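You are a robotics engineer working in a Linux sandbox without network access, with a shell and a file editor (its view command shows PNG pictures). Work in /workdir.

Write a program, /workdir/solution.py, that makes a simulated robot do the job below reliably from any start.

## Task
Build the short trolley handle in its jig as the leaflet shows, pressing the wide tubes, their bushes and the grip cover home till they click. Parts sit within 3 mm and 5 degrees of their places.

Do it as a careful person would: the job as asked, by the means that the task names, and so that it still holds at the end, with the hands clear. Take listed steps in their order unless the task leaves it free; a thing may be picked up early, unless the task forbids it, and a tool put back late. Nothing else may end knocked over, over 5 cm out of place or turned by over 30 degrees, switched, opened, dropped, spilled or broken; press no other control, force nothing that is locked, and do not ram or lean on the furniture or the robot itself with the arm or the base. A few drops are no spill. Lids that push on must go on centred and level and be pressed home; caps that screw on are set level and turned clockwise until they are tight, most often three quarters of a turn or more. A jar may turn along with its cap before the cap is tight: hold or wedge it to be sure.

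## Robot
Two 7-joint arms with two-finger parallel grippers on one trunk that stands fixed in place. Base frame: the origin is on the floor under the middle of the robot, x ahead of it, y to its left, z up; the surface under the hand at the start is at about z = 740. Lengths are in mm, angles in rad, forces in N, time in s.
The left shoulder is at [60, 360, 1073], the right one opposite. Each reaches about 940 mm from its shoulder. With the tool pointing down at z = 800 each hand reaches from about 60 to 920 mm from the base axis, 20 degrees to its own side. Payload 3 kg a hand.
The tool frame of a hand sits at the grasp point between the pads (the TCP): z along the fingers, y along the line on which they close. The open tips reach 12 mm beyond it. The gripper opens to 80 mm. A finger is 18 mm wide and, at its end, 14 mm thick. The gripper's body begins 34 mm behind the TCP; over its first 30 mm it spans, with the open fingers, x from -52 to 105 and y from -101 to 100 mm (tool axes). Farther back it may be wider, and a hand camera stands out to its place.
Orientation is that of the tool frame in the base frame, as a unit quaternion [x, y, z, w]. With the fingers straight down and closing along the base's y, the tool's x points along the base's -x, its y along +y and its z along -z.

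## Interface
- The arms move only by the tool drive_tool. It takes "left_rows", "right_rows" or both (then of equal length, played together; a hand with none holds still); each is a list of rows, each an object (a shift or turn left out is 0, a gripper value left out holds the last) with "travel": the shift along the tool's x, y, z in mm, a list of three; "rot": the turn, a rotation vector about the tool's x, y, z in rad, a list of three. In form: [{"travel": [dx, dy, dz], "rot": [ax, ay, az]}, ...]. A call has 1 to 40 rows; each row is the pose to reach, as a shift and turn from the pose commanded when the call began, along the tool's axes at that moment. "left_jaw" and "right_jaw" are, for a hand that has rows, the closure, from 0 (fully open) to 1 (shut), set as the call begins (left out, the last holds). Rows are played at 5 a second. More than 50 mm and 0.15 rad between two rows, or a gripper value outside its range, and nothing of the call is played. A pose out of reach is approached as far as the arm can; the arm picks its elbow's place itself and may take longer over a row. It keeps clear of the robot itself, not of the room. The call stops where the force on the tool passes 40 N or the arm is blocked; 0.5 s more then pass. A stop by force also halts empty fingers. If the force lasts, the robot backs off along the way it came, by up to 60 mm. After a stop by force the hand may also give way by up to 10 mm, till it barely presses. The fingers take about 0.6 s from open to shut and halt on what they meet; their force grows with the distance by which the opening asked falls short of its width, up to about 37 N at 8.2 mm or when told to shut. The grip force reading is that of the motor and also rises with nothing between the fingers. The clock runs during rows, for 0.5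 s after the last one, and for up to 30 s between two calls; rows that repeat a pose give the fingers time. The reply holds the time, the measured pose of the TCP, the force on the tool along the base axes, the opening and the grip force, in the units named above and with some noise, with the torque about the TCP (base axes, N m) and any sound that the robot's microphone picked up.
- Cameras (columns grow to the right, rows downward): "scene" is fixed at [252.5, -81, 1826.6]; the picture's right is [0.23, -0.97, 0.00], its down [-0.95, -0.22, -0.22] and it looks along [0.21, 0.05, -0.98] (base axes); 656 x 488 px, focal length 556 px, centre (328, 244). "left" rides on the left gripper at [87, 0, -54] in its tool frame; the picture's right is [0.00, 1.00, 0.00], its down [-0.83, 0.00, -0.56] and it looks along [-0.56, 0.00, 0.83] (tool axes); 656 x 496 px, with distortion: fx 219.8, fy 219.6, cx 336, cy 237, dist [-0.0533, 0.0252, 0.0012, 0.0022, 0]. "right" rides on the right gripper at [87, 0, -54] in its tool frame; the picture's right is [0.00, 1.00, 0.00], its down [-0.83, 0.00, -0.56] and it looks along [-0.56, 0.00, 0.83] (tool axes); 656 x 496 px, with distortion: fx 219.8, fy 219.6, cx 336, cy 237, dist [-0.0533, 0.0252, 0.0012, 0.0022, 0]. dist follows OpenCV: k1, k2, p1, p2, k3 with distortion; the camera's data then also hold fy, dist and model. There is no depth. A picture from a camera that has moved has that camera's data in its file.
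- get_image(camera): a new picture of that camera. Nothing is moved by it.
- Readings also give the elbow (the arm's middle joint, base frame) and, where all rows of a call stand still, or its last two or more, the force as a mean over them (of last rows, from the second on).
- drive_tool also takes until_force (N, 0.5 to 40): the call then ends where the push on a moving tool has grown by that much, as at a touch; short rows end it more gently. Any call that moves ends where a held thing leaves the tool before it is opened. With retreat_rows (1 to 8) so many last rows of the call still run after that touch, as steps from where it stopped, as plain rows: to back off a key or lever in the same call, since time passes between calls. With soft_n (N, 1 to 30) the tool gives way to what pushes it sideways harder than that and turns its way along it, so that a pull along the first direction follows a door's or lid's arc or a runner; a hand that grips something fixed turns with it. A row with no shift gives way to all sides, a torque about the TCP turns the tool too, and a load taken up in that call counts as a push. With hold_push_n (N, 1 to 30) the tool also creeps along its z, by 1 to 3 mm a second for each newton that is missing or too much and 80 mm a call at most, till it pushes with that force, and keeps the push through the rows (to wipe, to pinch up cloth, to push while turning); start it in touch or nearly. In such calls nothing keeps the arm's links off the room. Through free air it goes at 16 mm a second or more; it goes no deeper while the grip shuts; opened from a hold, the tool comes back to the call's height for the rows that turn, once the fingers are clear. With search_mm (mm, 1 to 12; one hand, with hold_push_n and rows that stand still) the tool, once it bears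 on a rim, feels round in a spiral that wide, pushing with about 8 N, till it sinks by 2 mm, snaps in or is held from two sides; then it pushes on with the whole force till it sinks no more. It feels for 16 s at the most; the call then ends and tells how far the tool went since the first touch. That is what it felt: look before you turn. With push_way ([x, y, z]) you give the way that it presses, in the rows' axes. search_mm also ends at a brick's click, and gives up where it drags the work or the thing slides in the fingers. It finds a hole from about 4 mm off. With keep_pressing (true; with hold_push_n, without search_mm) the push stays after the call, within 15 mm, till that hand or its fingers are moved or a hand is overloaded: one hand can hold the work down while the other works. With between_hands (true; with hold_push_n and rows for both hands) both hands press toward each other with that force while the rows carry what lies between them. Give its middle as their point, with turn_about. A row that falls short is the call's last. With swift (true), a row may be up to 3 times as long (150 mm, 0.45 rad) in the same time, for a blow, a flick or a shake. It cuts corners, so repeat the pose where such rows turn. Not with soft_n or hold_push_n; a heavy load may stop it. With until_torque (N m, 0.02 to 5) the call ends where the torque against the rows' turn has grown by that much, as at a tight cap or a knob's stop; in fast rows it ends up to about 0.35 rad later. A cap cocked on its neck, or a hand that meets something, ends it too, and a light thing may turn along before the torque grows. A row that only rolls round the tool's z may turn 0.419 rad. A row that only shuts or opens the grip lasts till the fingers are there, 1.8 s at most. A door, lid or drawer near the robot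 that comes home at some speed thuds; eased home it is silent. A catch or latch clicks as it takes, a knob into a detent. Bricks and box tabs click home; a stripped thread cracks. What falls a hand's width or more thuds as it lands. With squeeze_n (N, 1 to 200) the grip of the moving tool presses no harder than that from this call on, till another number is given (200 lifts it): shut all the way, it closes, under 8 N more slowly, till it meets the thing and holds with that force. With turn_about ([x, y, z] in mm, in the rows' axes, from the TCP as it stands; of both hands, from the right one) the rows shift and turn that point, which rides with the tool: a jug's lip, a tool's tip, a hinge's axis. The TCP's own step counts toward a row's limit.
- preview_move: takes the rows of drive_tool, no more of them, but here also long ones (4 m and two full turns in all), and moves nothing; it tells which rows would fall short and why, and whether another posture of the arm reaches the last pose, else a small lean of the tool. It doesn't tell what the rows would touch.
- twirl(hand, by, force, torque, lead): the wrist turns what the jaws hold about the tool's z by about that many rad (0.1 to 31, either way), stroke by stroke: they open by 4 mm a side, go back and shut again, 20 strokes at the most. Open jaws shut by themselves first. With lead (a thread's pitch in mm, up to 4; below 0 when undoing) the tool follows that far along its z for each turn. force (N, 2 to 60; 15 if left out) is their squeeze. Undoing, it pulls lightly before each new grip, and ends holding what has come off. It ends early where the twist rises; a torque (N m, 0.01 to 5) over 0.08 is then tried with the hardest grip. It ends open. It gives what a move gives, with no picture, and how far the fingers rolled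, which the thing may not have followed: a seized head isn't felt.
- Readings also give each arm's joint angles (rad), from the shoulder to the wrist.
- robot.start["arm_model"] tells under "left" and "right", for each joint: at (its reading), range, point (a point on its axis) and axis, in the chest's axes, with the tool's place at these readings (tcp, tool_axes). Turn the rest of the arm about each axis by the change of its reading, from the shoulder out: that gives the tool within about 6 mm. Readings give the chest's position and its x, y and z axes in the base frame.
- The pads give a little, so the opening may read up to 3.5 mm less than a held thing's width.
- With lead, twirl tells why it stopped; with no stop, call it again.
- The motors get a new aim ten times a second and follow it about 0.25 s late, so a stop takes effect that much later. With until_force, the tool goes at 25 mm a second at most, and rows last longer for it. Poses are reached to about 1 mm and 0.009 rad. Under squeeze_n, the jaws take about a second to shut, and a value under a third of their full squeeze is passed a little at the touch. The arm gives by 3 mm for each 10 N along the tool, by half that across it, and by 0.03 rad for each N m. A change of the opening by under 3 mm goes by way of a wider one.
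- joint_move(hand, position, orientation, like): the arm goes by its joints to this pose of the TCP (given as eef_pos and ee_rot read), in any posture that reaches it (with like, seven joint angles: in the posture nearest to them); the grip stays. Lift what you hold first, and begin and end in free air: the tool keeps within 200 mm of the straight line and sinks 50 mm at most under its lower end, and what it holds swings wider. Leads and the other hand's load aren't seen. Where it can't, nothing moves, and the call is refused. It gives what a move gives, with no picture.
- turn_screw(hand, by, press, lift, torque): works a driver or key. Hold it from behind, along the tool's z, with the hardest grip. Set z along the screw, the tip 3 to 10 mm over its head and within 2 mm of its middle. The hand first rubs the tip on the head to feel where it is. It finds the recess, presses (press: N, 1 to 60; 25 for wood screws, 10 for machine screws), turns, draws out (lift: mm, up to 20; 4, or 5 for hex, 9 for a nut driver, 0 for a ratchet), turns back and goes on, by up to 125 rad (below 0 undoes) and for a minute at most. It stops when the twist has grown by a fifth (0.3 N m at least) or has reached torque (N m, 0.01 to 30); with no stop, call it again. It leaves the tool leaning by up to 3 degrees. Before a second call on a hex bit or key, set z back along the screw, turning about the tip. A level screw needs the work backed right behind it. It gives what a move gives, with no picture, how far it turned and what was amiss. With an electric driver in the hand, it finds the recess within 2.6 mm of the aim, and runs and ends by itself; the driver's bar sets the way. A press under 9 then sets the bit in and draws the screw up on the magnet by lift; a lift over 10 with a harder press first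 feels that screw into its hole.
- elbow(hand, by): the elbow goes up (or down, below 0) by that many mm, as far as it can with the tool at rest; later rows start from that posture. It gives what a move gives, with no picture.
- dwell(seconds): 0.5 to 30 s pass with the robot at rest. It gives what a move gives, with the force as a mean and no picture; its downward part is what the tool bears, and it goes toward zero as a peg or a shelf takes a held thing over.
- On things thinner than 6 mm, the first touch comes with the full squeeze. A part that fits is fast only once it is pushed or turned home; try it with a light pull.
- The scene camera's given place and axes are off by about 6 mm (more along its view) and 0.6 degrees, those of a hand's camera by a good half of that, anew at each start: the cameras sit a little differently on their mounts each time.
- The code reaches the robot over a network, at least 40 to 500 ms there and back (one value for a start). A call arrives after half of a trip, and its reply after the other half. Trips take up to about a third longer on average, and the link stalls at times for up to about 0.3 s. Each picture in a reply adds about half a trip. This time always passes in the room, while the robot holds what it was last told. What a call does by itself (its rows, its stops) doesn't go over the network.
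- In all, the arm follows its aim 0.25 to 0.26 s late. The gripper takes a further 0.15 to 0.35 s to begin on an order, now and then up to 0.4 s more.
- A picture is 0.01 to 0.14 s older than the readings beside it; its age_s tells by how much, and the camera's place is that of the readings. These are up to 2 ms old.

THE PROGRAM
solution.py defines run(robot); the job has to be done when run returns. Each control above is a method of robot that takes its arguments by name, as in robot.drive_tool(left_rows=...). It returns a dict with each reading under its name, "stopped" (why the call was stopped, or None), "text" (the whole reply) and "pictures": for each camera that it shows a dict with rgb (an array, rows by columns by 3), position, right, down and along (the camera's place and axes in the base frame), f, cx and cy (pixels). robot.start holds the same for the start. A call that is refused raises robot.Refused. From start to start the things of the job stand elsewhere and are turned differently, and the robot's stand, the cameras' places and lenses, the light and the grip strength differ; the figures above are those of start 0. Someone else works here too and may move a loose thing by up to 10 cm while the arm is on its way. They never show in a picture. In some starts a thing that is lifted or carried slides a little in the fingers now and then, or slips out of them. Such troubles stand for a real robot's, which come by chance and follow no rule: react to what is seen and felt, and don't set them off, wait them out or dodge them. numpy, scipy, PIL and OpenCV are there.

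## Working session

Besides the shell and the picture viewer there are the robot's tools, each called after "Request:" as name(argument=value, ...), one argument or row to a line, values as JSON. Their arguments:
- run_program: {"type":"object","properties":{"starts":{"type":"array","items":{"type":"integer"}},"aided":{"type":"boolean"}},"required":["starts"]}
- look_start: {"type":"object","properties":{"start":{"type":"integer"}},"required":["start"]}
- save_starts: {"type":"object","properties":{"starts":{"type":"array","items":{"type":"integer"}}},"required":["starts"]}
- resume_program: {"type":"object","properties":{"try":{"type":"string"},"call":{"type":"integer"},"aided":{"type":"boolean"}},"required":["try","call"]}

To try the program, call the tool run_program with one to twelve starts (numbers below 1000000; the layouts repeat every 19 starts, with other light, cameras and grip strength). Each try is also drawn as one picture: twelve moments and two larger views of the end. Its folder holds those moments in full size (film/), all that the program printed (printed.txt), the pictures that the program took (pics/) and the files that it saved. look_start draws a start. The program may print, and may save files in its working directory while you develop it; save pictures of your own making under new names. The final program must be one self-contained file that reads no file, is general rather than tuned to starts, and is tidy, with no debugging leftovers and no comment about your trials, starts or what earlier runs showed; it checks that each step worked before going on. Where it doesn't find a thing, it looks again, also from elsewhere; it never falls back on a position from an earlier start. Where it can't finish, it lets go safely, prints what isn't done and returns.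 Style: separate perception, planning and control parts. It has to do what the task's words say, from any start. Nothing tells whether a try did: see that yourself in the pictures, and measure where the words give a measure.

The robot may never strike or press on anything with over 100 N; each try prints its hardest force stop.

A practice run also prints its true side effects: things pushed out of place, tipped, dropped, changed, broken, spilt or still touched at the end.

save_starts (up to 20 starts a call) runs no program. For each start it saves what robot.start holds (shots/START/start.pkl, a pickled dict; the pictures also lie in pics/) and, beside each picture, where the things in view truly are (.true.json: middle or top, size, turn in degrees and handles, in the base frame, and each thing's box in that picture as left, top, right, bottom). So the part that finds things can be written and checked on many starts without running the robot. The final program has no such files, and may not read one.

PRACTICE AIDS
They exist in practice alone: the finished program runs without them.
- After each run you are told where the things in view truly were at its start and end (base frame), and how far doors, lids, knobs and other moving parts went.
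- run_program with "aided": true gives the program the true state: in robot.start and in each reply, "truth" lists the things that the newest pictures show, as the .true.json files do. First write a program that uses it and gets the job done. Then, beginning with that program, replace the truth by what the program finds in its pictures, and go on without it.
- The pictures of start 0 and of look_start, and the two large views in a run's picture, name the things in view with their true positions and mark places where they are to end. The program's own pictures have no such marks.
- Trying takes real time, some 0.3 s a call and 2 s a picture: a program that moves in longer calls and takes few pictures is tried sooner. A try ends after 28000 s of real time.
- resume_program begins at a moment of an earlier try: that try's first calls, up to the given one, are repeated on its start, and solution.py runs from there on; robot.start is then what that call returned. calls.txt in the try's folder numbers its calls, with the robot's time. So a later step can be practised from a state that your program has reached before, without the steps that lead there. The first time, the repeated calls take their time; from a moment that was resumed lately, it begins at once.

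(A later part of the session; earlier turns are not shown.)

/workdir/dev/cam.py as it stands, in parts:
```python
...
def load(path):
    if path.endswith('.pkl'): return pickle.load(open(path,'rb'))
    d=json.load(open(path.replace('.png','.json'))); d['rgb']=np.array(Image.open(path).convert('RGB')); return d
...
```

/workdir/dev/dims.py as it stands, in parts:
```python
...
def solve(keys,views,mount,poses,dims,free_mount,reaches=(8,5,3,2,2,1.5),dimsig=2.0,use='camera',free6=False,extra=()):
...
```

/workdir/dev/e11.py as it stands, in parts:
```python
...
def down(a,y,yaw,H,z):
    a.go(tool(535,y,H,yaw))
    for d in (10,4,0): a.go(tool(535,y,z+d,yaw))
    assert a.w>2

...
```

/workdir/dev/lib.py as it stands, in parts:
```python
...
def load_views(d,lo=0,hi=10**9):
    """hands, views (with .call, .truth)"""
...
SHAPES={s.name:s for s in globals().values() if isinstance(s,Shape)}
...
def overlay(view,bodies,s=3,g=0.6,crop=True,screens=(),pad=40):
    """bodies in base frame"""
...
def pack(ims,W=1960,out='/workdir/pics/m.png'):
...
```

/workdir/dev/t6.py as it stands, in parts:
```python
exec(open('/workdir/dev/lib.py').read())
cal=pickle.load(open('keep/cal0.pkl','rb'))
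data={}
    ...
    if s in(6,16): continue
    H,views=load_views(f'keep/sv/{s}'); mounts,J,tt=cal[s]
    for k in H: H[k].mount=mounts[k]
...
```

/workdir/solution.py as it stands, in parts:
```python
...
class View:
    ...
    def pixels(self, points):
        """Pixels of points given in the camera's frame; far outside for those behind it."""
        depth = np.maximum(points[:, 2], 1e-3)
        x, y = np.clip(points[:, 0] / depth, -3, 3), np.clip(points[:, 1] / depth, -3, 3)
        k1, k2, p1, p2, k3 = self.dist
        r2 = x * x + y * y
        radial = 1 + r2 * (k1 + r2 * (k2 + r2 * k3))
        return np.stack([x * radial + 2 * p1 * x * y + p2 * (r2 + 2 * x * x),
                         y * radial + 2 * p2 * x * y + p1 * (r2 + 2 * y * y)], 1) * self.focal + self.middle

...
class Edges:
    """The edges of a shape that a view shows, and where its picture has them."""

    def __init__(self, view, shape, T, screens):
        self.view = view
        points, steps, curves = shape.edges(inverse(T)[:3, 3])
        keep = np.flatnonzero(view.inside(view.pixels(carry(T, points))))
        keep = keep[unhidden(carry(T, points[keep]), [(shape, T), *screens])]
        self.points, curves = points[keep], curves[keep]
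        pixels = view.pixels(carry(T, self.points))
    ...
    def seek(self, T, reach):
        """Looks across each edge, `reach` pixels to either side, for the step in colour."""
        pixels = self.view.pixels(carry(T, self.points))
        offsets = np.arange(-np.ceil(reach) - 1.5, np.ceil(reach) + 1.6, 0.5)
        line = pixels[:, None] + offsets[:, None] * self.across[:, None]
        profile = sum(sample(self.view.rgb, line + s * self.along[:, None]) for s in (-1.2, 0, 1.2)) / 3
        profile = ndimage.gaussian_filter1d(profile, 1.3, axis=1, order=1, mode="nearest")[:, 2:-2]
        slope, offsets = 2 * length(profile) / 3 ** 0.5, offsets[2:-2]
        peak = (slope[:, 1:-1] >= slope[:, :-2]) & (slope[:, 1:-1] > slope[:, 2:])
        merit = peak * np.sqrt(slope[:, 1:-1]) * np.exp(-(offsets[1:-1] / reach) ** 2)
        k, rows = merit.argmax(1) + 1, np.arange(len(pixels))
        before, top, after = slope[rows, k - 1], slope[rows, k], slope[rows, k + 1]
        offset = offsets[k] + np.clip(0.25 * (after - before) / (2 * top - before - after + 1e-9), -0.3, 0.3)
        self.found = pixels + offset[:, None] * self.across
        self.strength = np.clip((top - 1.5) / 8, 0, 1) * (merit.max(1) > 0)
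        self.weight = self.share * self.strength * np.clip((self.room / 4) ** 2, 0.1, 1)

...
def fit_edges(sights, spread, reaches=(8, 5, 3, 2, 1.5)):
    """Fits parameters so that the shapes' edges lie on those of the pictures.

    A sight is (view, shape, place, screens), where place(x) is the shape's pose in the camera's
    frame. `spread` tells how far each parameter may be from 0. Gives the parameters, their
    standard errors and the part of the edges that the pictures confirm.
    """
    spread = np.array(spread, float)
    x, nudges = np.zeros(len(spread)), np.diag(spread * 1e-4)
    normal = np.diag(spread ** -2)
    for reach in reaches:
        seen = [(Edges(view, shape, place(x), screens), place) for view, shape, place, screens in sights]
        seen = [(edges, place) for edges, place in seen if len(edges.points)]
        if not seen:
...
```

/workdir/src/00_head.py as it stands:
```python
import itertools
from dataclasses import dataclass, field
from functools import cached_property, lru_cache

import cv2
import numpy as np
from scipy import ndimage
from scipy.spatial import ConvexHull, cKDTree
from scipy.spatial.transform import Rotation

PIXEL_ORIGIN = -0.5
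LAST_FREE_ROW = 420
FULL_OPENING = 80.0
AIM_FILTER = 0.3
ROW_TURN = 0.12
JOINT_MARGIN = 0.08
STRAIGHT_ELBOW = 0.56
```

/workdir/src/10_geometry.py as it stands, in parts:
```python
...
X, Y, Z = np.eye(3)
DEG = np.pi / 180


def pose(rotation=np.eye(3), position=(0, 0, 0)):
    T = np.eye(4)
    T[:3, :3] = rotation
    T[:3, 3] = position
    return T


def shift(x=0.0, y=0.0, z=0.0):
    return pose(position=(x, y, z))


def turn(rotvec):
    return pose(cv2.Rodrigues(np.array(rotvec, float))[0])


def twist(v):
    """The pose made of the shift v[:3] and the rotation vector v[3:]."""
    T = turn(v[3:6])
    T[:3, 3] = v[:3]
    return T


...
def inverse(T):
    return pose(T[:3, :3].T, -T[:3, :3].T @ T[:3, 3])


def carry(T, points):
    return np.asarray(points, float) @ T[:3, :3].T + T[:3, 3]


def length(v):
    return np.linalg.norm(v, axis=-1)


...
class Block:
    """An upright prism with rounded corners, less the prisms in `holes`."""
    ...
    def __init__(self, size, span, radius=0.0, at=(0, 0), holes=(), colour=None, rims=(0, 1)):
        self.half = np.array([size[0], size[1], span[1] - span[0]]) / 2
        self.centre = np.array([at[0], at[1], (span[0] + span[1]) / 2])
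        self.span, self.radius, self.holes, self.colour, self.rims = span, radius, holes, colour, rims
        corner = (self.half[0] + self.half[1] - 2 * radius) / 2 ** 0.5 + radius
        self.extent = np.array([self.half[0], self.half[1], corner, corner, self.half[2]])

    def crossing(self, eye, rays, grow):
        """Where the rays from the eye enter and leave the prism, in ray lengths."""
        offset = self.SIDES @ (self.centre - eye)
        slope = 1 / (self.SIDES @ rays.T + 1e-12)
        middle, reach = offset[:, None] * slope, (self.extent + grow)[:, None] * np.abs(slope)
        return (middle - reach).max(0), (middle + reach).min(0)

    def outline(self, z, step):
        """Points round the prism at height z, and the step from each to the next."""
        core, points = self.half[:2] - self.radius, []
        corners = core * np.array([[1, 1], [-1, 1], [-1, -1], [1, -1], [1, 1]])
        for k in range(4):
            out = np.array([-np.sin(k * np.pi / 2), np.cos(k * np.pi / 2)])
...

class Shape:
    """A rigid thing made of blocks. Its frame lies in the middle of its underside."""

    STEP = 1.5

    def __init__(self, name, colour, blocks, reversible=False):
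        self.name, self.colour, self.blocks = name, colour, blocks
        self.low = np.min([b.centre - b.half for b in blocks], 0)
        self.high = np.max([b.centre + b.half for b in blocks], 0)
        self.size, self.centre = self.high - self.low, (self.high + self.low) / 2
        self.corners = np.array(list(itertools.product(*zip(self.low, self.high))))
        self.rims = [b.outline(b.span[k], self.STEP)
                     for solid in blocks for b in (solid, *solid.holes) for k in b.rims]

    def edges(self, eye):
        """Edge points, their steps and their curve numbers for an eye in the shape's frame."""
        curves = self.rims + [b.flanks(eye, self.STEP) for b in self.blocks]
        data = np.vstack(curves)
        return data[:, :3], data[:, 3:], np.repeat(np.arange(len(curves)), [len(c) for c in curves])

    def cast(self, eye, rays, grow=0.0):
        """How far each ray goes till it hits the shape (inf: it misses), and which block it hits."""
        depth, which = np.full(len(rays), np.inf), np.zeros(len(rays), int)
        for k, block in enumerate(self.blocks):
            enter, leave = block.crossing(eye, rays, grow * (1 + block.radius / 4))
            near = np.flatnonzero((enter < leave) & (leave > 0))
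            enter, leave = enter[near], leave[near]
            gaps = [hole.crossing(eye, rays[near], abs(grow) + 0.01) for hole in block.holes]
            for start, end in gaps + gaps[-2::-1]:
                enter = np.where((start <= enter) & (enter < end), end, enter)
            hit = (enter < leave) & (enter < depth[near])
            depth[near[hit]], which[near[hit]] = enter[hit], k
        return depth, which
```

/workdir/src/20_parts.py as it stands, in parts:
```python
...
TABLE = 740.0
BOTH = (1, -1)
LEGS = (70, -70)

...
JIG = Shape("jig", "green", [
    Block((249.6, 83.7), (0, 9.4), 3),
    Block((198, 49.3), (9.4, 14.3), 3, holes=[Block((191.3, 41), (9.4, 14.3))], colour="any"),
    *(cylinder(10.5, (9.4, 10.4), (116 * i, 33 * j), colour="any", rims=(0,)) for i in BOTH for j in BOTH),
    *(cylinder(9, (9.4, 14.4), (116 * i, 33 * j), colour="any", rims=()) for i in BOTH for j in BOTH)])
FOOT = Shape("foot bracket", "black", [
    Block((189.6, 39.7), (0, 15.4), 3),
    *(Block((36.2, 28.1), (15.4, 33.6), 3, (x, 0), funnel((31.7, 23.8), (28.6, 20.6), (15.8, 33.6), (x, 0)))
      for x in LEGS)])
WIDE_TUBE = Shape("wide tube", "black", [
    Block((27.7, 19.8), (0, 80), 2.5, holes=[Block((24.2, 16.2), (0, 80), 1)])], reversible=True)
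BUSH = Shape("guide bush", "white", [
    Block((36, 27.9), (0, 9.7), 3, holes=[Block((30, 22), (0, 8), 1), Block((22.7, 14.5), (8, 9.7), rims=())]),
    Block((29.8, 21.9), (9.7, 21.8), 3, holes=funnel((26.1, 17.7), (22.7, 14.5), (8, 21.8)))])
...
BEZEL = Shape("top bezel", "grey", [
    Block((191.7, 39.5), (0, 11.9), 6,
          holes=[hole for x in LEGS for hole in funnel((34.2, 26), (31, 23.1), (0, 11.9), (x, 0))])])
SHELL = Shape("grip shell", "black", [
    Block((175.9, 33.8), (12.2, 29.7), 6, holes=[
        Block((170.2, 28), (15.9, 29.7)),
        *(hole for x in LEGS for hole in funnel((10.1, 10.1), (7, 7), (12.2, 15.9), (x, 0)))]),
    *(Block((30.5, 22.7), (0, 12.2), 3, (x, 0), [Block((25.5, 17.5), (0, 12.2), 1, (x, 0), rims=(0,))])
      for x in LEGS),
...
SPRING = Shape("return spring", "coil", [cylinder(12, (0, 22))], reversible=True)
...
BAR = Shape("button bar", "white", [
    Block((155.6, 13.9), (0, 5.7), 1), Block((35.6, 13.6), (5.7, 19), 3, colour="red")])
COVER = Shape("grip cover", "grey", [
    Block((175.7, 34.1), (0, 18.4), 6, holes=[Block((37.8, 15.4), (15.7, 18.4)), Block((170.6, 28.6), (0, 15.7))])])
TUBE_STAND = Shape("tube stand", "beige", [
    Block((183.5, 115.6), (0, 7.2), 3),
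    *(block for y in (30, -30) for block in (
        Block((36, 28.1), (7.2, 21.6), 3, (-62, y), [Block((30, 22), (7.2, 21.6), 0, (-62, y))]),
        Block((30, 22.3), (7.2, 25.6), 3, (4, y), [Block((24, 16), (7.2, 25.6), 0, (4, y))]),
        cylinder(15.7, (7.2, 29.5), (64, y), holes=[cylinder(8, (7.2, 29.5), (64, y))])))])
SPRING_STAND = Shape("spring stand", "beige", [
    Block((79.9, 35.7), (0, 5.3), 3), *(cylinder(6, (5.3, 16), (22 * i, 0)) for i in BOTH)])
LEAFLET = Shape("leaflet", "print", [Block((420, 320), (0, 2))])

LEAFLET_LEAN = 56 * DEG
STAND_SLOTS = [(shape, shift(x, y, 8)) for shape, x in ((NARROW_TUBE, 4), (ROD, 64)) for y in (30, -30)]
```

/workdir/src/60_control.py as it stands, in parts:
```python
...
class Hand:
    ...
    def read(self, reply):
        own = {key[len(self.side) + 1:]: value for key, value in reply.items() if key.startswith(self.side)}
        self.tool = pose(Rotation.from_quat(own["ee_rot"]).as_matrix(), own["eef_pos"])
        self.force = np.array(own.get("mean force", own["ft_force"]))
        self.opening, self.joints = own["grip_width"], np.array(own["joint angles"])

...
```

View /workdir/pics/m.png

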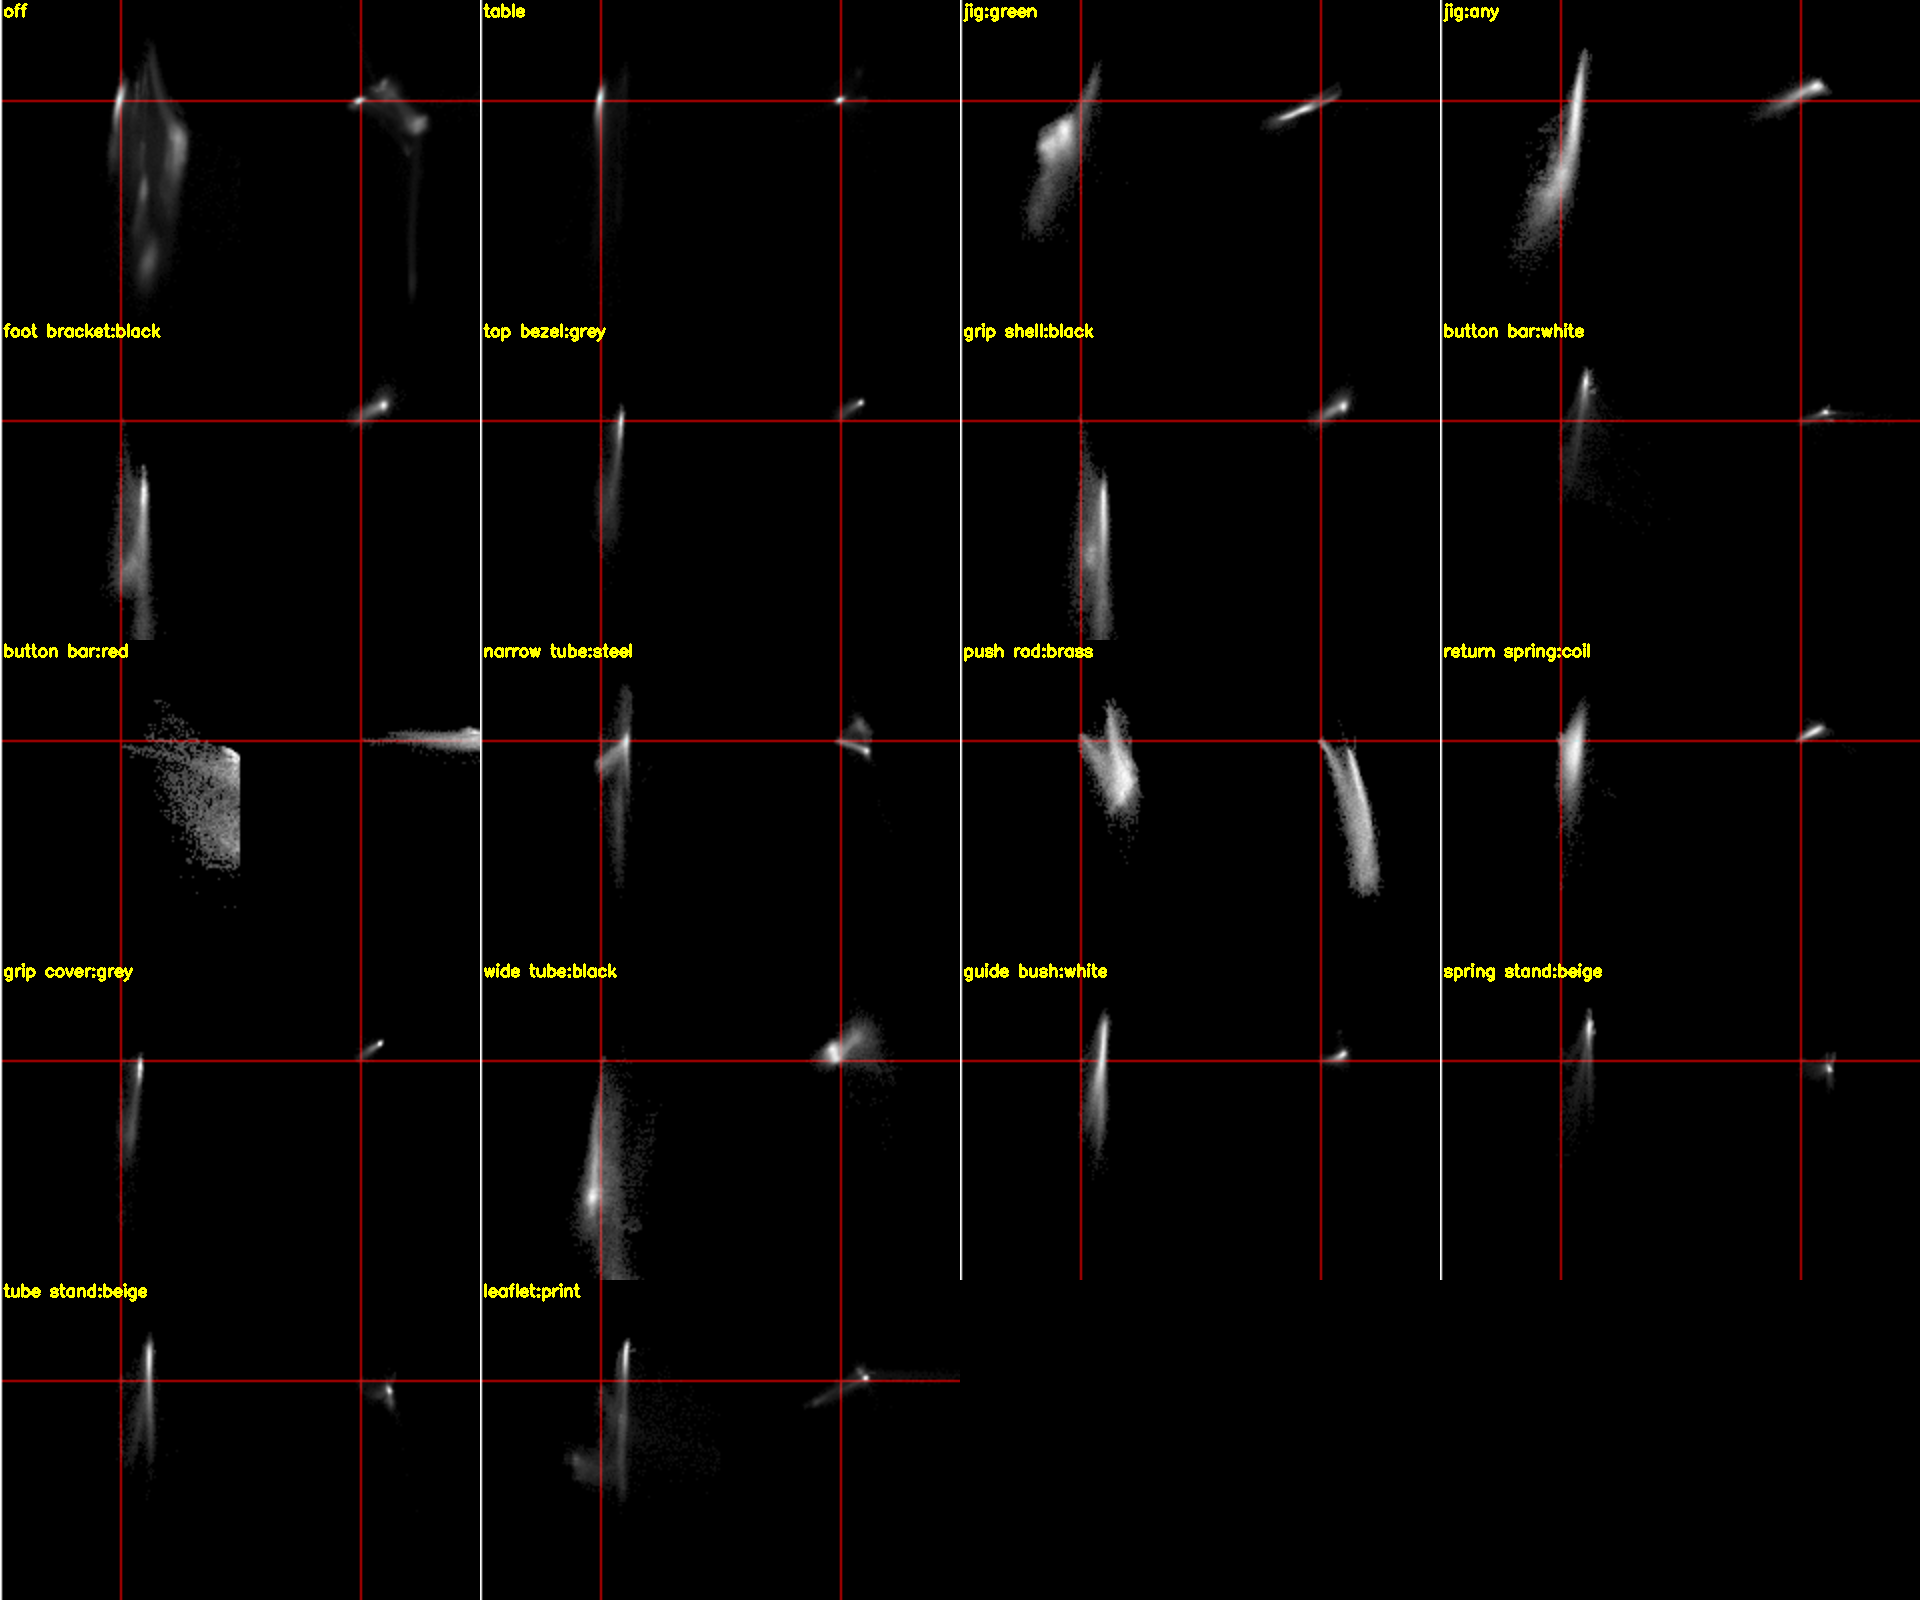

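```bash
cd /workdir && python - <<'E'
s=open('src/10_geometry.py').read()
a=s.index('class Shape:')
s=s[:a]+'''class Shape:
    """A rigid thing made of blocks. Its frame lies in the middle of its underside."""

    STEP = 1.5

    def __init__(self, name, colour, blocks, reversible=False):
        self.name, self.colour, self.blocks = name, colour, blocks
        self.colours = sorted({b.colour or colour for b in blocks})
        self.low = np.min([b.centre - b.half for b in blocks], 0)
        self.high = np.max([b.centre + b.half for b in blocks], 0)
        self.size, self.centre = self.high - self.low, (self.high + self.low) / 2
        self.radius = length(self.size) / 2
        self.round = len(blocks) == 1 and blocks[0].radius == blocks[0].half[0]
        self.symmetries = [about(self.centre, turn(axis * np.pi)) for axis in (0 * Z, Z, X, Y)[:2 + 2 * reversible]]
        self.rims = [b.outline(b.span[k], self.STEP)
                     for solid in blocks for b in (solid, *solid.holes) for k in b.rims]

    @lru_cache
    def skin(self, step):
        """Points on the outside of the blocks, about `step` apart."""
        return np.vstack([block.skin(step) for block in self.blocks])

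    def holds(self, points, grow=0.0):
        """The number of the block in whose matter each point lies, or -1."""
        which = np.full(len(points), -1)
        for k, block in enumerate(self.blocks):
            hollow = np.any([hole.holds(points, -grow) for hole in block.holes], 0)
            which[block.holds(points, grow) & ~hollow] = k
        return which

    def scatter(self, grow):
        return np.random.default_rng(0).uniform(self.low - grow, self.high + grow, (6000, 3))

    @cached_property
    def matter(self):
        """Points spread through the matter, by colour."""
        points = self.scatter(0)
        points = points[self.holds(points) >= 0][:120]
        colours = np.array([self.blocks[k].colour or self.colour for k in self.holds(points)])
        return {str(colour): points[colours == colour] for colour in set(colours)}

    @cached_property
    def halo(self):
        """Points in the air round the shape."""
        points = self.scatter(9)
        near, far = (np.any([b.holds(points, grow) for b in self.blocks], 0) for grow in (4, 9))
        return points[far & ~near][:80]

    @cached_property
    def balance(self):
        points = self.scatter(0)
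        return np.mean([carry(S, points[self.holds(points) >= 0].mean(0)) for S in self.symmetries], 0)

    @cached_property
    def rests(self):
        """The different poses in which it stays on a level surface, with its centre over the origin."""
        corners, rests = np.vstack([block.corners for block in self.blocks]), []
        for *down, offset in sorted(ConvexHull(corners).equations.tolist(), key=lambda face: face[2]):
            twins = [S[:3, :3] @ down for S in self.symmetries]
            if any(max(twins @ -T[2, :3]) > 0.999 or self.round and abs(down[2] + T[2, 2]) < 0.01 for T in rests):
                continue
            T = pose(Rotation.align_vectors([-Z], [down])[0].as_matrix())
            T = shift(*-carry(T, self.centre)[:2], -offset) @ T
            placed, balance = carry(T, corners), carry(T, self.balance)
            sides = ConvexHull(placed[placed[:, 2] < 0.3, :2]).equations
            if -np.max(sides @ [*balance[:2], 1]) > balance[2] * np.tan(LEAST_TIPPING_ANGLE):
                rests.append(T)
        return rests

'''+s[s.index('    def edges(self, eye):'):]
s=s.replace('''        self.extent = np.array([self.half[0], self.half[1], corner, corner, self.half[2]])
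''','''        self.extent = np.array([self.half[0], self.half[1], corner, corner, self.half[2]])
        self.corners = self.centre + self.half * list(itertools.product(BOTH, repeat=3))

    def holds(self, points, grow=0.0):
        return np.all(np.abs((points - self.centre) @ self.SIDES.T) <= self.extent + grow, -1)

    def skin(self, step):
        points = lattice(*(np.linspace(-h, h, int(2 * h / step) + 2) for h in self.half))
        points = points[np.any(np.abs(points) == self.half, 1)]
        core = np.clip(points[:, :2], self.radius - self.half[:2], self.half[:2] - self.radius)
        out = points[:, :2] - core
        points[:, :2] = core + out * np.minimum(1, self.radius / (length(out) + 1e-9))[:, None]
        return points + self.centre
''')
s=s.replace('''def carry(T, points):
    return np.asarray(points, float) @ T[:3, :3].T + T[:3, 3]
''','''def about(point, T):
    """The move T, made about a point instead of the origin."""
    return shift(*point) @ T @ shift(*-np.asarray(point))


def carry(T, points):
    """The points as one pose, or each of a stack of poses, places them."""
    moved = np.asarray(points, float) @ T[..., :3, :3].swapaxes(-1, -2)
    return moved + (T[:3, 3] if T.ndim == 2 else T[:, None, :3, 3])


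def lattice(*axes):
    return np.stack(np.meshgrid(*axes, indexing="ij"), -1).reshape(-1, len(axes))
''')
s=s.replace("DEG = np.pi / 180\n","DEG = np.pi / 180\nBOTH = (1, -1)\n")
open('src/10_geometry.py','w').write(s)
s=open('src/20_parts.py').read()
s=s.replace("BOTH = (1, -1)\n","").replace('colour="any"','colour="metal"')
s=s.replace('''LEAFLET = Shape("leaflet", "print", [Block((420, 320), (0, 2))])

LEAFLET_LEAN = 56 * DEG
''','''LEAFLET = Shape("leaflet", "white", [Block((420, 320), (0, 2))])
LEAFLET.rests = [shift(z=160 * np.sin(56 * DEG)) @ turn(X * 56 * DEG)]

''')
s+='''

@lru_cache
def fingers(opening):
    """The fingers as they stand before the hand's camera, in the tool frame."""
    return Shape("fingers", "metal", [block for side in BOTH for block in (
        Block((20, 15), (-7, 13), at=(0, side * (opening / 2 + 7))),
        Block((23, 22), (-22, -5), at=(0, side * (opening / 2 + 14))),
        Block((26, 24), (-40, -22), at=(0, side * (opening / 2 + 20))))])
'''
open('src/20_parts.py','w').write(s)
s=open('src/00_head.py').read()
s=s.replace("LAST_FREE_ROW = 420","LAST_FREE_ROW = 400\nLEAST_TIPPING_ANGLE = 0.14")
open('src/00_head.py','w').write(s)
E
cat > src/30_view.py <<'E'


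# ======================================================================
# Perception: pictures, and how well a shape fits them
# ======================================================================

# Ranges of lightness, redness and blueness, as logarithms of the ratio to the table's.
COLOURS = {
    "table": [(-0.70, 0.22), (-0.035, 0.032), (-0.028, 0.028)],
    "green": [(-1.20, -0.15), (-0.30, -0.04), (-0.13, -0.01)],
    "metal": [(-1.30, 0.40), (-0.10, 0.17), (0.00, 0.10)],
    "black": [(-3.00, -0.60), (-0.09, 0.28), (-0.04, 0.19)],
    "grey": [(-0.75, 0.14), (0.08, 0.19), (0.05, 0.12)],
    "white": [(-0.55, 0.70), (0.10, 0.23), (-0.012, 0.058)],
    "beige": [(-0.60, 0.60), (0.12, 0.26), (-0.14, -0.018)],
    "steel": [(-0.60, 0.60), (0.04, 0.22), (-0.09, 0.11)],
    "coil": [(-0.70, 0.35), (0.04, 0.19), (0.008, 0.095)],
    "brass": [(-0.90, 0.50), (0.12, 0.55), (-1.00, -0.13)],
    "red": [(-1.30, 0.10), (0.52, 1.60), (-0.09, 0.09)]}
COLOUR_BLUR = np.array([0.15, 0.025, 0.02], np.float32)


def camera_pose(picture):
    axes = np.transpose([picture["right"], picture["down"], picture["along"]])
    return pose(Rotation.from_matrix(axes).as_matrix(), picture["position"])


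def tones(rgb):
    """Lightness, redness and blueness of each pixel against the table, the commonest greenish colour."""
    red, green, blue = cv2.split(np.log(cv2.GaussianBlur(rgb.astype(np.float32), (0, 0), 0.6) + 12))
    tone = np.dstack([(red + green + blue) / 3, red - green, blue - green])
    some = tone[::4, ::4].reshape(-1, 3)
    some = some[(some[:, 1] + some[:, 2] < -0.12) & (some[:, 0] > 4.3)]
    if len(some):
        votes = cKDTree(some * [0.15, 1, 1]).query_ball_point(some[::40] * [0.15, 1, 1], 0.015, return_length=True)
        mode = some[::40][votes.argmax()]
        tone -= np.median(some[length((some - mode) * [0.15, 1, 1]) < 0.035], 0)
    tone[..., 1] -= 0.07 * np.clip(tone[..., 0], -0.5, 0.3)
    return tone


class View:
    """A picture of a hand's camera, freed of the lens's distortion, and the hand's state at that time."""

    def __init__(self, picture, hand):
        self.hand, self.tool, self.opening = hand, hand.tool, hand.opening
        self.focal = np.array([picture["f"], picture.get("fy", picture["f"])])
        self.middle = np.array([picture["cx"], picture["cy"]]) + PIXEL_ORIGIN
        self.lens = np.vstack([np.c_[np.diag(self.focal), self.middle], Z])
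        self.size = picture["rgb"].shape[1], LAST_FREE_ROW
        maps = cv2.initUndistortRectifyMap(self.lens, np.array(picture.get("dist", np.zeros(5)), float),
                                           None, self.lens, self.size, cv2.CV_32FC1)
        self.rgb = cv2.remap(np.asarray(picture["rgb"], np.uint8), *maps, cv2.INTER_CUBIC,
                             borderMode=cv2.BORDER_REPLICATE)
        tone = cv2.split(tones(self.rgb) / COLOUR_BLUR)
        self.shares = {}
        for colour, ranges in COLOURS.items():
            limits = (ranges / COLOUR_BLUR[:, None]).tolist()
            depth = np.min([np.minimum(t - low, high - t) for t, (low, high) in zip(tone, limits)], 0)
            self.shares[colour] = (255 * np.clip(depth + 0.5, 0, 1)).astype(np.uint8)

    @property
    def camera(self):
        return self.tool @ self.hand.mount

    def evidence(self, *colours):
        """For each pixel: 1 if it has one of the colours, -1 if it shows the table, else 0."""
        table = self.shares["table"] / np.float32(255)
        return np.max([self.shares[c] for c in colours], 0) / np.float32(255) * (1 - table) - table

    def pixels(self, points):
        """Pixels of points given in the camera's frame; far outside for those behind it."""
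        return np.clip(points[:, :2] / np.maximum(points[:, 2:], 1e-3), -30, 30) * self.focal + self.middle

    def rays(self, pixels):
        return np.c_[(pixels - self.middle) / self.focal, np.ones(len(pixels))]

    def inside(self, pixels, margin=4):
        return np.all((pixels > margin) & (pixels < np.array(self.size) - 1 - margin), -1)

    def screens(self, things):
        """The fingers and the things, as (shape, pose in the camera's frame)."""
        into = inverse(self.camera)
        return [(fingers(round(self.opening)), into @ self.tool), *((t.shape, into @ t.pose) for t in things)]

    def cover(self, bodies, colours=COLOURS):
        """The pixels in and next to the outlines of the bodies' blocks of these colours."""
        mask = np.zeros(self.size[::-1], np.uint8)
        for shape, T in bodies:
            for block in shape.blocks:
                points = carry(T, block.corners)
                if points[:, 2].min() < 20:
                    points = carry(T, block.skin(20))
                    points = points[points[:, 2] > 10]
                if len(points) and (block.colour or shape.colour) in colours:
                    cv2.fillConvexPoly(mask, cv2.convexHull(np.rint(self.pixels(points)).astype(np.int32)), 1)
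        return cv2.dilate(mask, np.ones((5, 5), np.uint8)) > 0


def sample(image, pixels):
    grid = pixels.astype(np.float32).reshape(-1, pixels.shape[-2], 2) if pixels.size else np.zeros((1, 1, 2), "f")
    values = cv2.remap(image, grid, None, cv2.INTER_LINEAR, borderMode=cv2.BORDER_REPLICATE)
    return np.resize(values, pixels.shape[:-1] + image.shape[2:]).astype(np.float32)


def unhidden(points, bodies):
    """Which points (camera frame) none of the bodies (shape, pose in the camera's frame) hides."""
    free = np.ones(len(points), bool)
    for shape, T in bodies:
        centre = carry(T, shape.centre)
        along = np.clip(points @ centre / np.sum(points ** 2, 1), 0, 1)
        near = np.flatnonzero(free & (length(points * along[:, None] - centre) < shape.radius + 1))
        if len(near):
            depth, _ = shape.cast(inverse(T)[:3, 3], points[near] @ T[:3, :3], -0.2)
            free[near] = depth > 1
    return free


class Edges:
    """The edges of a shape that a view shows, and where its picture has them."""

    def __init__(self, view, shape, T, screens):
        self.view, self.shape = view, shape
        eye = inverse(T)[:3, 3]
        points, steps, curves = shape.edges(eye)
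        keep = np.flatnonzero(view.inside(view.pixels(carry(T, points))))
        keep = keep[unhidden(carry(T, points[keep]), [(shape, T), *screens])]
        self.points, curves = points[keep], curves[keep]
        self.pixels = pixels = view.pixels(carry(T, self.points))
        along = view.pixels(carry(T, self.points + steps[keep])) - pixels
        spacing = length(along) + 1e-9
        self.along = along / spacing[:, None]
        self.across = self.along[:, ::-1] * [1, -1]
        self.share = np.minimum(spacing / 3, 1)
        before, beyond = (np.isfinite(shape.cast(eye, view.rays(pixels + side * self.across) @ T[:3, :3])[0])
                          for side in (-0.8, 0.8))
        self.outward = before * 1.0 - beyond
        self.room = np.full(len(keep), 20.0)
        if len(keep):
            a, b = cKDTree(pixels).query_pairs(5, output_type="ndarray").T
            twins = (curves[a] != curves[b]) & (np.abs(np.sum(self.along[a] * self.along[b], 1)) > 0.9)
            a, b = a[twins], b[twins]
            gap = np.abs(np.sum((pixels[a] - pixels[b]) * self.across[a], 1))
            np.minimum.at(self.room, np.r_[a, b], np.r_[gap, gap])

    @cached_property
    def evidence(self):
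        return self.view.evidence(*self.shape.colours)

    def seek(self, T, reach):
        """Looks across each edge, `reach` pixels to either side, for the step in colour.

        From afar, and for a coil, only the outline counts, where the shape's own colour ends.
        """
        outline = reach > FINE_REACH or self.shape.colour == "coil"
        pixels = self.view.pixels(carry(T, self.points))
        offsets = np.arange(-np.ceil(reach) - 1.5, np.ceil(reach) + 1.6, 0.5)
        line = pixels[:, None] + offsets[:, None] * self.across[:, None]
        image = self.evidence if outline else self.view.rgb
        profile = sum(sample(image, line + s * self.along[:, None]) for s in (-1.2, 0, 1.2)) / 3
        profile = ndimage.gaussian_filter1d(profile, 2.0 if outline else 1.3, axis=1, order=1, mode="nearest")
        slope = np.maximum(-50 * profile * self.outward[:, None], 0) if outline else 2 * length(profile) / 3 ** 0.5
        slope, offsets = slope[:, 2:-2], offsets[2:-2]
        peak = (slope[:, 1:-1] >= slope[:, :-2]) & (slope[:, 1:-1] > slope[:, 2:])
        merit = peak * np.sqrt(slope[:, 1:-1]) * np.exp(-(offsets[1:-1] / reach) ** 2)
        k, rows = merit.argmax(1) + 1, np.arange(len(pixels))
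        before, top, after = slope[rows, k - 1], slope[rows, k], slope[rows, k + 1]
        offset = offsets[k] + np.clip(0.25 * (after - before) / (2 * top - before - after + 1e-9), -0.3, 0.3)
        self.found = pixels + offset[:, None] * self.across
        self.strength = np.clip((top - 1.5) / 8, 0, 1) * (merit.max(1) > 0)
        self.weight = self.share * self.strength * (0.5 if outline else np.clip((self.room / 4) ** 2, 0.1, 1))

    def misses(self, T):
        return np.sum((self.view.pixels(carry(T, self.points)) - self.found) * self.across, 1)


def fit_edges(sights, spread, reaches=(9, 5, 2.5, 1.5)):
    """Fits parameters so that the shapes' edges lie on those of the pictures.

    A sight is (view, shape, place, screens), where place(x) is the shape's pose in the camera's
    frame. `spread` tells how far each parameter may be from 0.
    """
    scale = np.diag(np.array(spread, float))[:, np.flatnonzero(spread)]
    x, unit = np.zeros(scale.shape[1]), np.eye(scale.shape[1])
    for reach in reaches:
        seen = [(Edges(view, shape, place(scale @ x), screens), place) for view, shape, place, screens in sights]
        seen = [(edges, place) for edges, place in seen if len(edges.points)]
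        for _ in range(2 if seen else 0):
            for edges, place in seen:
                edges.seek(place(scale @ x), reach)
            miss, *nudged = (np.concatenate([edges.misses(place(scale @ (x + d))) for edges, place in seen])
                             for d in (0, *unit * 1e-4))
            slopes = (np.array(nudged) - miss).T / 1e-4
            weight, step = np.concatenate([edges.weight for edges, _ in seen]), np.zeros(len(x))
            for _ in range(4):
                w = weight / (1 + ((miss + slopes @ step) / (0.4 * reach)) ** 2) ** 2
                step = -np.linalg.solve(slopes.T @ (slopes * w[:, None]) + unit, slopes.T @ (w * miss) + x)
            x = x + step
    return scale @ x


@dataclass(eq=False)
class Thing:
    """A shape at a pose in the base frame."""

    shape: Shape
    pose: np.ndarray
    level: bool = True      # it rests on the table in one of its shape's rests
    merit: float = 0.0      # how well the pictures showed it there, up to 1

    @property
    def centre(self):
        return carry(self.pose, self.shape.centre)


def matter_seen(thing, view, screens):
    """The evidence for the thing's colour at those points of it that the view shows."""
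    found = []
    for colour, points in thing.shape.matter.items():
        points = carry(inverse(view.camera) @ thing.pose, points)
        points = points[view.inside(view.pixels(points))]
        points = points[unhidden(points, screens)]
        found += list(sample(view.evidence(colour), view.pixels(points))) if len(points) else []
    return np.array(found)


def likeness(thing, views, others):
    """How well the views show the thing: its colour within its outline and not beyond, and its edges."""
    colour, spill, lines = np.zeros((3, 2))
    for view in views:
        T, screens = inverse(view.camera) @ thing.pose, view.screens(others)
        found = matter_seen(thing, view, screens)
        colour += found.sum(), len(found)
        edges = Edges(view, thing.shape, T, screens)
        if len(edges.points):
            edges.seek(T, 2)
            lines += edges.share @ (np.minimum(3 * edges.strength, 1) * np.exp(-edges.misses(T) ** 2)), edges.share.sum()
            beyond = edges.pixels + 3 * edges.across * edges.outward[:, None]
            share = edges.share * np.abs(edges.outward) * unhidden(2000 * view.rays(beyond), [(thing.shape, T), *screens])
            spill += share @ np.maximum(sample(edges.evidence, beyond), 0), share.sum()
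    colour, spill, lines = (total / (count + 5) for total, count in (colour, spill, lines))
    DEBUG['like'] = (round(colour, 2), round(spill, 2), round(lines, 2))  # DEV
    return (colour - spill + lines) / 2


def refit(thing, views, others, spread=None, frame=np.eye(4), **options):
    """The thing as the views place it. `spread` is its freedom along and about the axes of `frame`."""
    if spread is None:
        spread = [6, 6, 0, 0, 0, 0.2] if thing.level else [6, 6, 6, 0.2, 0.2, 0.2]
    pivot = pose(frame[:3, :3], thing.centre)
    rest = inverse(pivot) @ thing.pose
    x = fit_edges([(view, thing.shape, lambda x, into=inverse(view.camera) @ pivot: into @ twist(x) @ rest,
                    view.screens(others)) for view in views], spread, **options)
    fitted = Thing(thing.shape, pivot @ twist(x) @ rest, thing.level)
    fitted.merit = likeness(fitted, views, others)
    return fitted


def best_views(thing, views, others, count):
    """The views that show most of the thing, and largest."""
    worth = [len(matter_seen(thing, view, view.screens(others))) / length(view.camera[:3, 3] - thing.centre) ** 2
             for view in views]
    return [views[k] for k in np.argsort(worth)[::-1][:count] if worth[k] > 0]
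E
cat > src/35_find.py <<'E'


# ======================================================================
# Perception: finding things
# ======================================================================

def alike(colour):
    """The colours that can be taken for this one."""
    own = np.array(COLOURS[colour])
    return [name for name, other in COLOURS.items() if colour == "coil"
            or np.all(np.minimum(own, other)[:, 1] + COLOUR_BLUR / 2 > np.maximum(own, other)[:, 0])]


class Finder:
    """Searches a patch of the table, seen in several views, for things that aren't known yet."""

    CELL = 3.0

    def __init__(self, views, low, high):
        self.views, self.low = views, np.array([*low, TABLE + self.CELL / 2])
        self.count = tuple(int(n) + 1 for n in np.subtract(high, low) / self.CELL)
        self.random = np.random.default_rng(0)
        self.weights = []
        for view in views:
            rays = view.rays(lattice(*map(np.arange, view.size[::-1]))[:, ::-1]) @ view.camera[:3, :3].T
            nearness = np.maximum(-rays[:, 2] / length(rays), 0) * 350 / (view.camera[2, 3] - TABLE)
            weight = np.minimum(nearness, 1.3).reshape(view.size[::-1]) ** 2 * ~view.cover(view.screens([]))
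            self.weights.append(weight.astype(np.float32))

    def volume(self, images, height):
        """The mean of the views' images for each cell up to that height, indexed by x, y, z."""
        sums = np.zeros((int(height / self.CELL) + 1, *self.count, 2), np.float32)
        for view, weight, image in zip(self.views, self.weights, images):
            pair = np.dstack([weight * image, weight])
            into = view.lens @ (inverse(view.camera) @ shift(*self.low))[:3] * [*[self.CELL] * 3, 1]
            for k, layer in enumerate(sums):
                layer += cv2.warpPerspective(pair, np.c_[into[:, 1], into[:, 0], into[:, 3] + k * into[:, 2]],
                                             self.count[::-1], flags=cv2.INTER_NEAREST | cv2.WARP_INVERSE_MAP)
        return np.moveaxis(sums[..., 0] / (sums[..., 1] + 0.4), 0, 2)

    def evidence(self, colour, known, height):
        """The volume of a colour's evidence, less what the known things account for."""
        images = [np.minimum(view.evidence(colour), ~view.cover(view.screens(known), alike(colour)))
                  for view in self.views]
        return self.volume([cv2.blur(image, (2, 2), anchor=(0, 0)) if False else image for image in images], height)

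    def values(self, volume, points):
        cells = np.rint((points - self.low) / self.CELL).astype(int)
        return volume[tuple(np.moveaxis(np.clip(cells, 0, np.array(volume.shape) - 1), -1, 0))]

    def scores(self, shape, volumes, poses):
        """How well the shape fills the evidence at each pose."""
        filled, lowest = [], []
        for colour, volume in volumes.items():
            points = carry(poses, shape.matter[colour])
            filled.append(self.values(volume, points))
            lowest.append(points[..., 2].min(1))
        halo = carry(poses, shape.halo)
        spill = np.maximum(self.values(volumes[shape.colour], halo), 0) * (halo[..., 2] > TABLE)
        sunk = np.maximum(TABLE - 1 - np.min(lowest, 0), 0)
        return np.hstack(filled).mean(1) - 0.6 * spill.mean(1) - 0.05 * sunk

    def seeds(self, volume, count):
        """Centres of the most promising cells, some way apart."""
        smooth = ndimage.uniform_filter(volume, 2, mode="nearest")
        cells = np.argwhere(smooth > 0.15)
        cells = cells[np.argsort(-smooth[tuple(cells.T)])]
        first = np.unique(cells[:, :2] // 4, axis=0, return_index=True)[1]
        return self.low + self.CELL * cells[np.sort(first)[:count]]

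    def climb(self, shape, volumes, poses, freedom, keep):
        """Improves the best poses by random steps. Gives the best ones that lie apart, with their scores."""
        scores = np.concatenate([self.scores(shape, volumes, some)
                                 for some in np.array_split(poses, len(poses) // 2000 + 1)])
        for count, size in ((120, 8), (120, 6), (80, 4), (60, 3), (50, 2), (40, 1.5), (40, 1)):
            poses = poses[np.argsort(-scores)[:count]]
            steps = self.random.normal(size=(len(poses), 16, 6)) * freedom * size
            steps[:, 0] = 0
            steps, tried = steps.reshape(-1, 6), np.repeat(poses, 16, 0)
            centres = carry(tried, [shape.centre])[:, 0] + steps[:, :3]
            tried[:, :3, :3] = Rotation.from_rotvec(steps[:, 3:] / shape.radius).as_matrix() @ tried[:, :3, :3]
            tried[:, :3, 3] = centres - tried[:, :3, :3] @ shape.centre
            scores = self.scores(shape, volumes, tried).reshape(-1, 16)
            poses, scores = tried[scores.argmax(1) + 16 * np.arange(len(poses))], scores.max(1)
        chosen, centres = [], carry(poses, [shape.centre])[:, 0]
        for k in np.argsort(-scores):
            if all(length(centres[k] - centres[j]) > 0.4 * shape.radius + 6 for j in chosen):
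                chosen.append(k)
        return [(scores[k], poses[k]) for k in chosen[:keep]]

    def guesses(self, shape, known, level):
        """Likely poses of the shape, as things: at rest on the table, or else in any pose."""
        height = max(carry(T, shape.skin(30))[:, 2].max() for T in shape.rests) + 9
        if not level:
            height = max([TABLE, *(t.centre[2] + t.shape.size[2] / 2 for t in known)]) - TABLE + 60
        volumes = {colour: self.evidence(colour, known, height) for colour in shape.matter if colour != "metal"}
        seeds = self.seeds(volumes[shape.colour], 500 if level else 60)
        if not len(seeds):
            return []
        if level:
            yaws = np.linspace(0, 2 * np.pi, 2 * int(min(shape.radius, 100) / 8) + 5, endpoint=False)
            families = [np.array([shift(z=TABLE) @ turn(Z * yaw) @ T for yaw in yaws]) for T in shape.rests]
        else:
            families = [np.array([pose(R, -R @ shape.centre) for R in Rotation.random(120, self.random).as_matrix()])
                        for _ in range(3)]
        freedom, found = np.array([1, 1, 0, 0, 0, 1]) if level else np.full(6, 0.8), []
        for family in families:
            poses = np.tile(family, (len(seeds), 1, 1))
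            poses[:, :3, 3] += np.repeat(seeds * (freedom[:3] > 0), len(family), 0)
            found += self.climb(shape, volumes, poses, freedom, 3)
        found.sort(key=lambda guess: -guess[0])
        return [Thing(shape, T, level, score) for score, T in found[:8] if score > 0.4 * found[0][0] > 0.02]

    def find(self, shape, known, level=True):
        """The likely things of this shape, each fitted to the pictures, the best first."""
        things = []
        for guess in self.guesses(shape, known, level):
            things.append(refit(guess, best_views(guess, self.views, known, 5), known, reaches=(5, 2.5, 1.5)))
            things[-1].note = (round(guess.merit, 2), *DEBUG['like'])  # DEV
        return sorted(things, key=lambda thing: -thing.merit)
E
sed -i 's/self.volume(\[cv2.blur(image, (2, 2), anchor=(0, 0)) if False else image for image in images\], height)/self.volume(images, height)/' src/35_find.py
echo "DEBUG = {}  # DEV" >> src/00_head.py
cat > dev/t7.py <<'E'
exec(open('/workdir/dev/lib.py').read())
cal=pickle.load(open('keep/cal0.pkl','rb'))
if len(sys.argv)<3:
  for sh in SHAPES.values(): print(sh.name,[ (-T[2,:3]).round(2).tolist() for T in sh.rests], sh.balance)
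s=int(sys.argv[1])
t0=time.time(); H,views=load_views(f'keep/sv/{s}'); mounts,J,tt=cal[s]; print('load',time.time()-t0)
for k in H: H[k].mount=mounts[k]
F=Finder(views,(J[0,3]-185,J[1,3]-650),(J[0,3]+450,J[1,3]+650)); known=[]
for sh,n in [(JIG,1),(LEAFLET,1),(TUBE_STAND,1),(SPRING_STAND,1),(BAR,1),(FOOT,1),(SHELL,1),(BEZEL,1),(COVER,1),(WIDE_TUBE,2),(BUSH,2),(SPRING,2)]:
    t0=time.time(); c=F.find(sh,known); print(sh.name,round(time.time()-t0,1))
    got=[]
    for t in c:
        d=min([length(t.centre-o['centre']) for o in tt if o['name']==sh.name]+[length(t.pose[:3,3]-J[:3,3]) if sh is JIG else 999])
        take=len(got)<n and all(length(t.centre-g.centre)>20 for g in got)
        print('  ','*' if take else ' ',t.centre.round(1),t.pose[2,:3].round(1),'m %.2f'%t.merit,np.array(t.note),'d %.1f'%d)
        if take: got.append(t)
    known+=got
    if sh is TUBE_STAND: known+=[Thing(q,got[0].pose@T) for q,T in STAND_SLOTS]
pack([overlay(views[i],[(t.shape,t.pose) for t in known]+[(fingers(80),views[i].tool)],s=1.5,crop=False) for i in (2,3,7,11)],W=2000)
E
python dev/t7.py 1
```

```text
jig [[-0.0, -0.0, -1.0], [0.0, -0.0, 1.0]] [0.   0.   5.03]
foot bracket [[-0.0, -0.0, -1.0], [-0.0, 1.0, -0.0], [0.0, -0.0, 1.0]] [0.   0.   9.59]
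wide tube [[-0.0, -0.0, -1.0], [-0.0, 1.0, -0.0], [-1.0, -0.0, -0.0]] [ 0.  0. 40.]
guide bush [[-0.0, -0.0, -1.0], [-0.0, 0.97, 0.24], [-0.97, -0.0, 0.25], [0.0, -0.0, 1.0]] [ 0.    0.   10.34]
narrow tube [[-0.0, -0.0, -1.0], [-0.0, 1.0, -0.0], [-1.0, -0.0, -0.0]] [ 0.    0.   45.15]
top bezel [[-0.0, -0.0, -1.0], [-0.0, 1.0, -0.0], [0.0, -0.0, 1.0]] [0.   0.   5.84]
grip shell [[-0.0, -0.0, -1.0], [-0.0, 1.0, -0.0], [0.0, -0.0, 1.0]] [ 0.   -0.   17.97]
return spring [[-0.0, -0.0, -1.0], [-0.0, 1.0, -0.0]] [-0.  0. 11.]
push rod [[-0.0, 1.0, -0.0]] [-0.   0.  52.3]
button bar [[-0.0, -0.0, -1.0], [-0.0, 1.0, -0.0], [0.0, -0.0, 1.0]] [-0.    0.    6.03]
grip cover [[-0.0, -0.0, -1.0], [-0.0, 1.0, -0.0], [0.0, -0.0, 1.0]] [ 0.    0.   12.03]
tube stand [[-0.0, -0.0, -1.0], [-0.06, -0.0, 1.0]] [-0.    0.    5.46]
spring stand [[-0.0, -0.0, -1.0], [-0.0, 0.58, 0.81], [0.0, -0.0, 1.0]] [-0.    0.    3.03]
leaflet [[-0.0, -0.83, -0.56]] [0.   0.   0.99]
load 1.0008833408355713Traceback (most recent call last):
  File "/workdir/dev/t7.py", line 10, in <module>
    t0=time.time(); c=F.find(sh,known); print(sh.name,round(time.time()-t0,1))
                      ~~~~~~^^^^^^^^^^
  File "/workdir/src/35_find.py", line 118, in find
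    things.append(refit(guess, best_views(guess, self.views, known, 5), known, reaches=(5, 2.5, 1.5)))
                  ~~~~~^^^^^^^^^^^^^^^^^^^^^^^^^^^^^^^^^^^^^^^^^^^^^^^^^^^^^^^^^^^^^^^^^^^^^^^^^^^^^^
  File "/workdir/src/30_view.py", line 252, in refit
    x = fit_edges([(view, thing.shape, lambda x, into=inverse(view.camera) @ pivot: into @ twist(x) @ rest,
                    view.screens(others)) for view in views], spread, **options)
  File "/workdir/src/30_view.py", line 190, in fit_edges
    edges.seek(place(scale @ x), reach)
    ~~~~~~~~~~^^^^^^^^^^^^^^^^^^^^^^^^^
  File "/workdir/src/30_view.py", line 155, in seek
    outline = reach > FINE_REACH or self.shape.colour == "coil"
                      ^^^^^^^^^^
NameError: name 'FINE_REACH' is not defined
```

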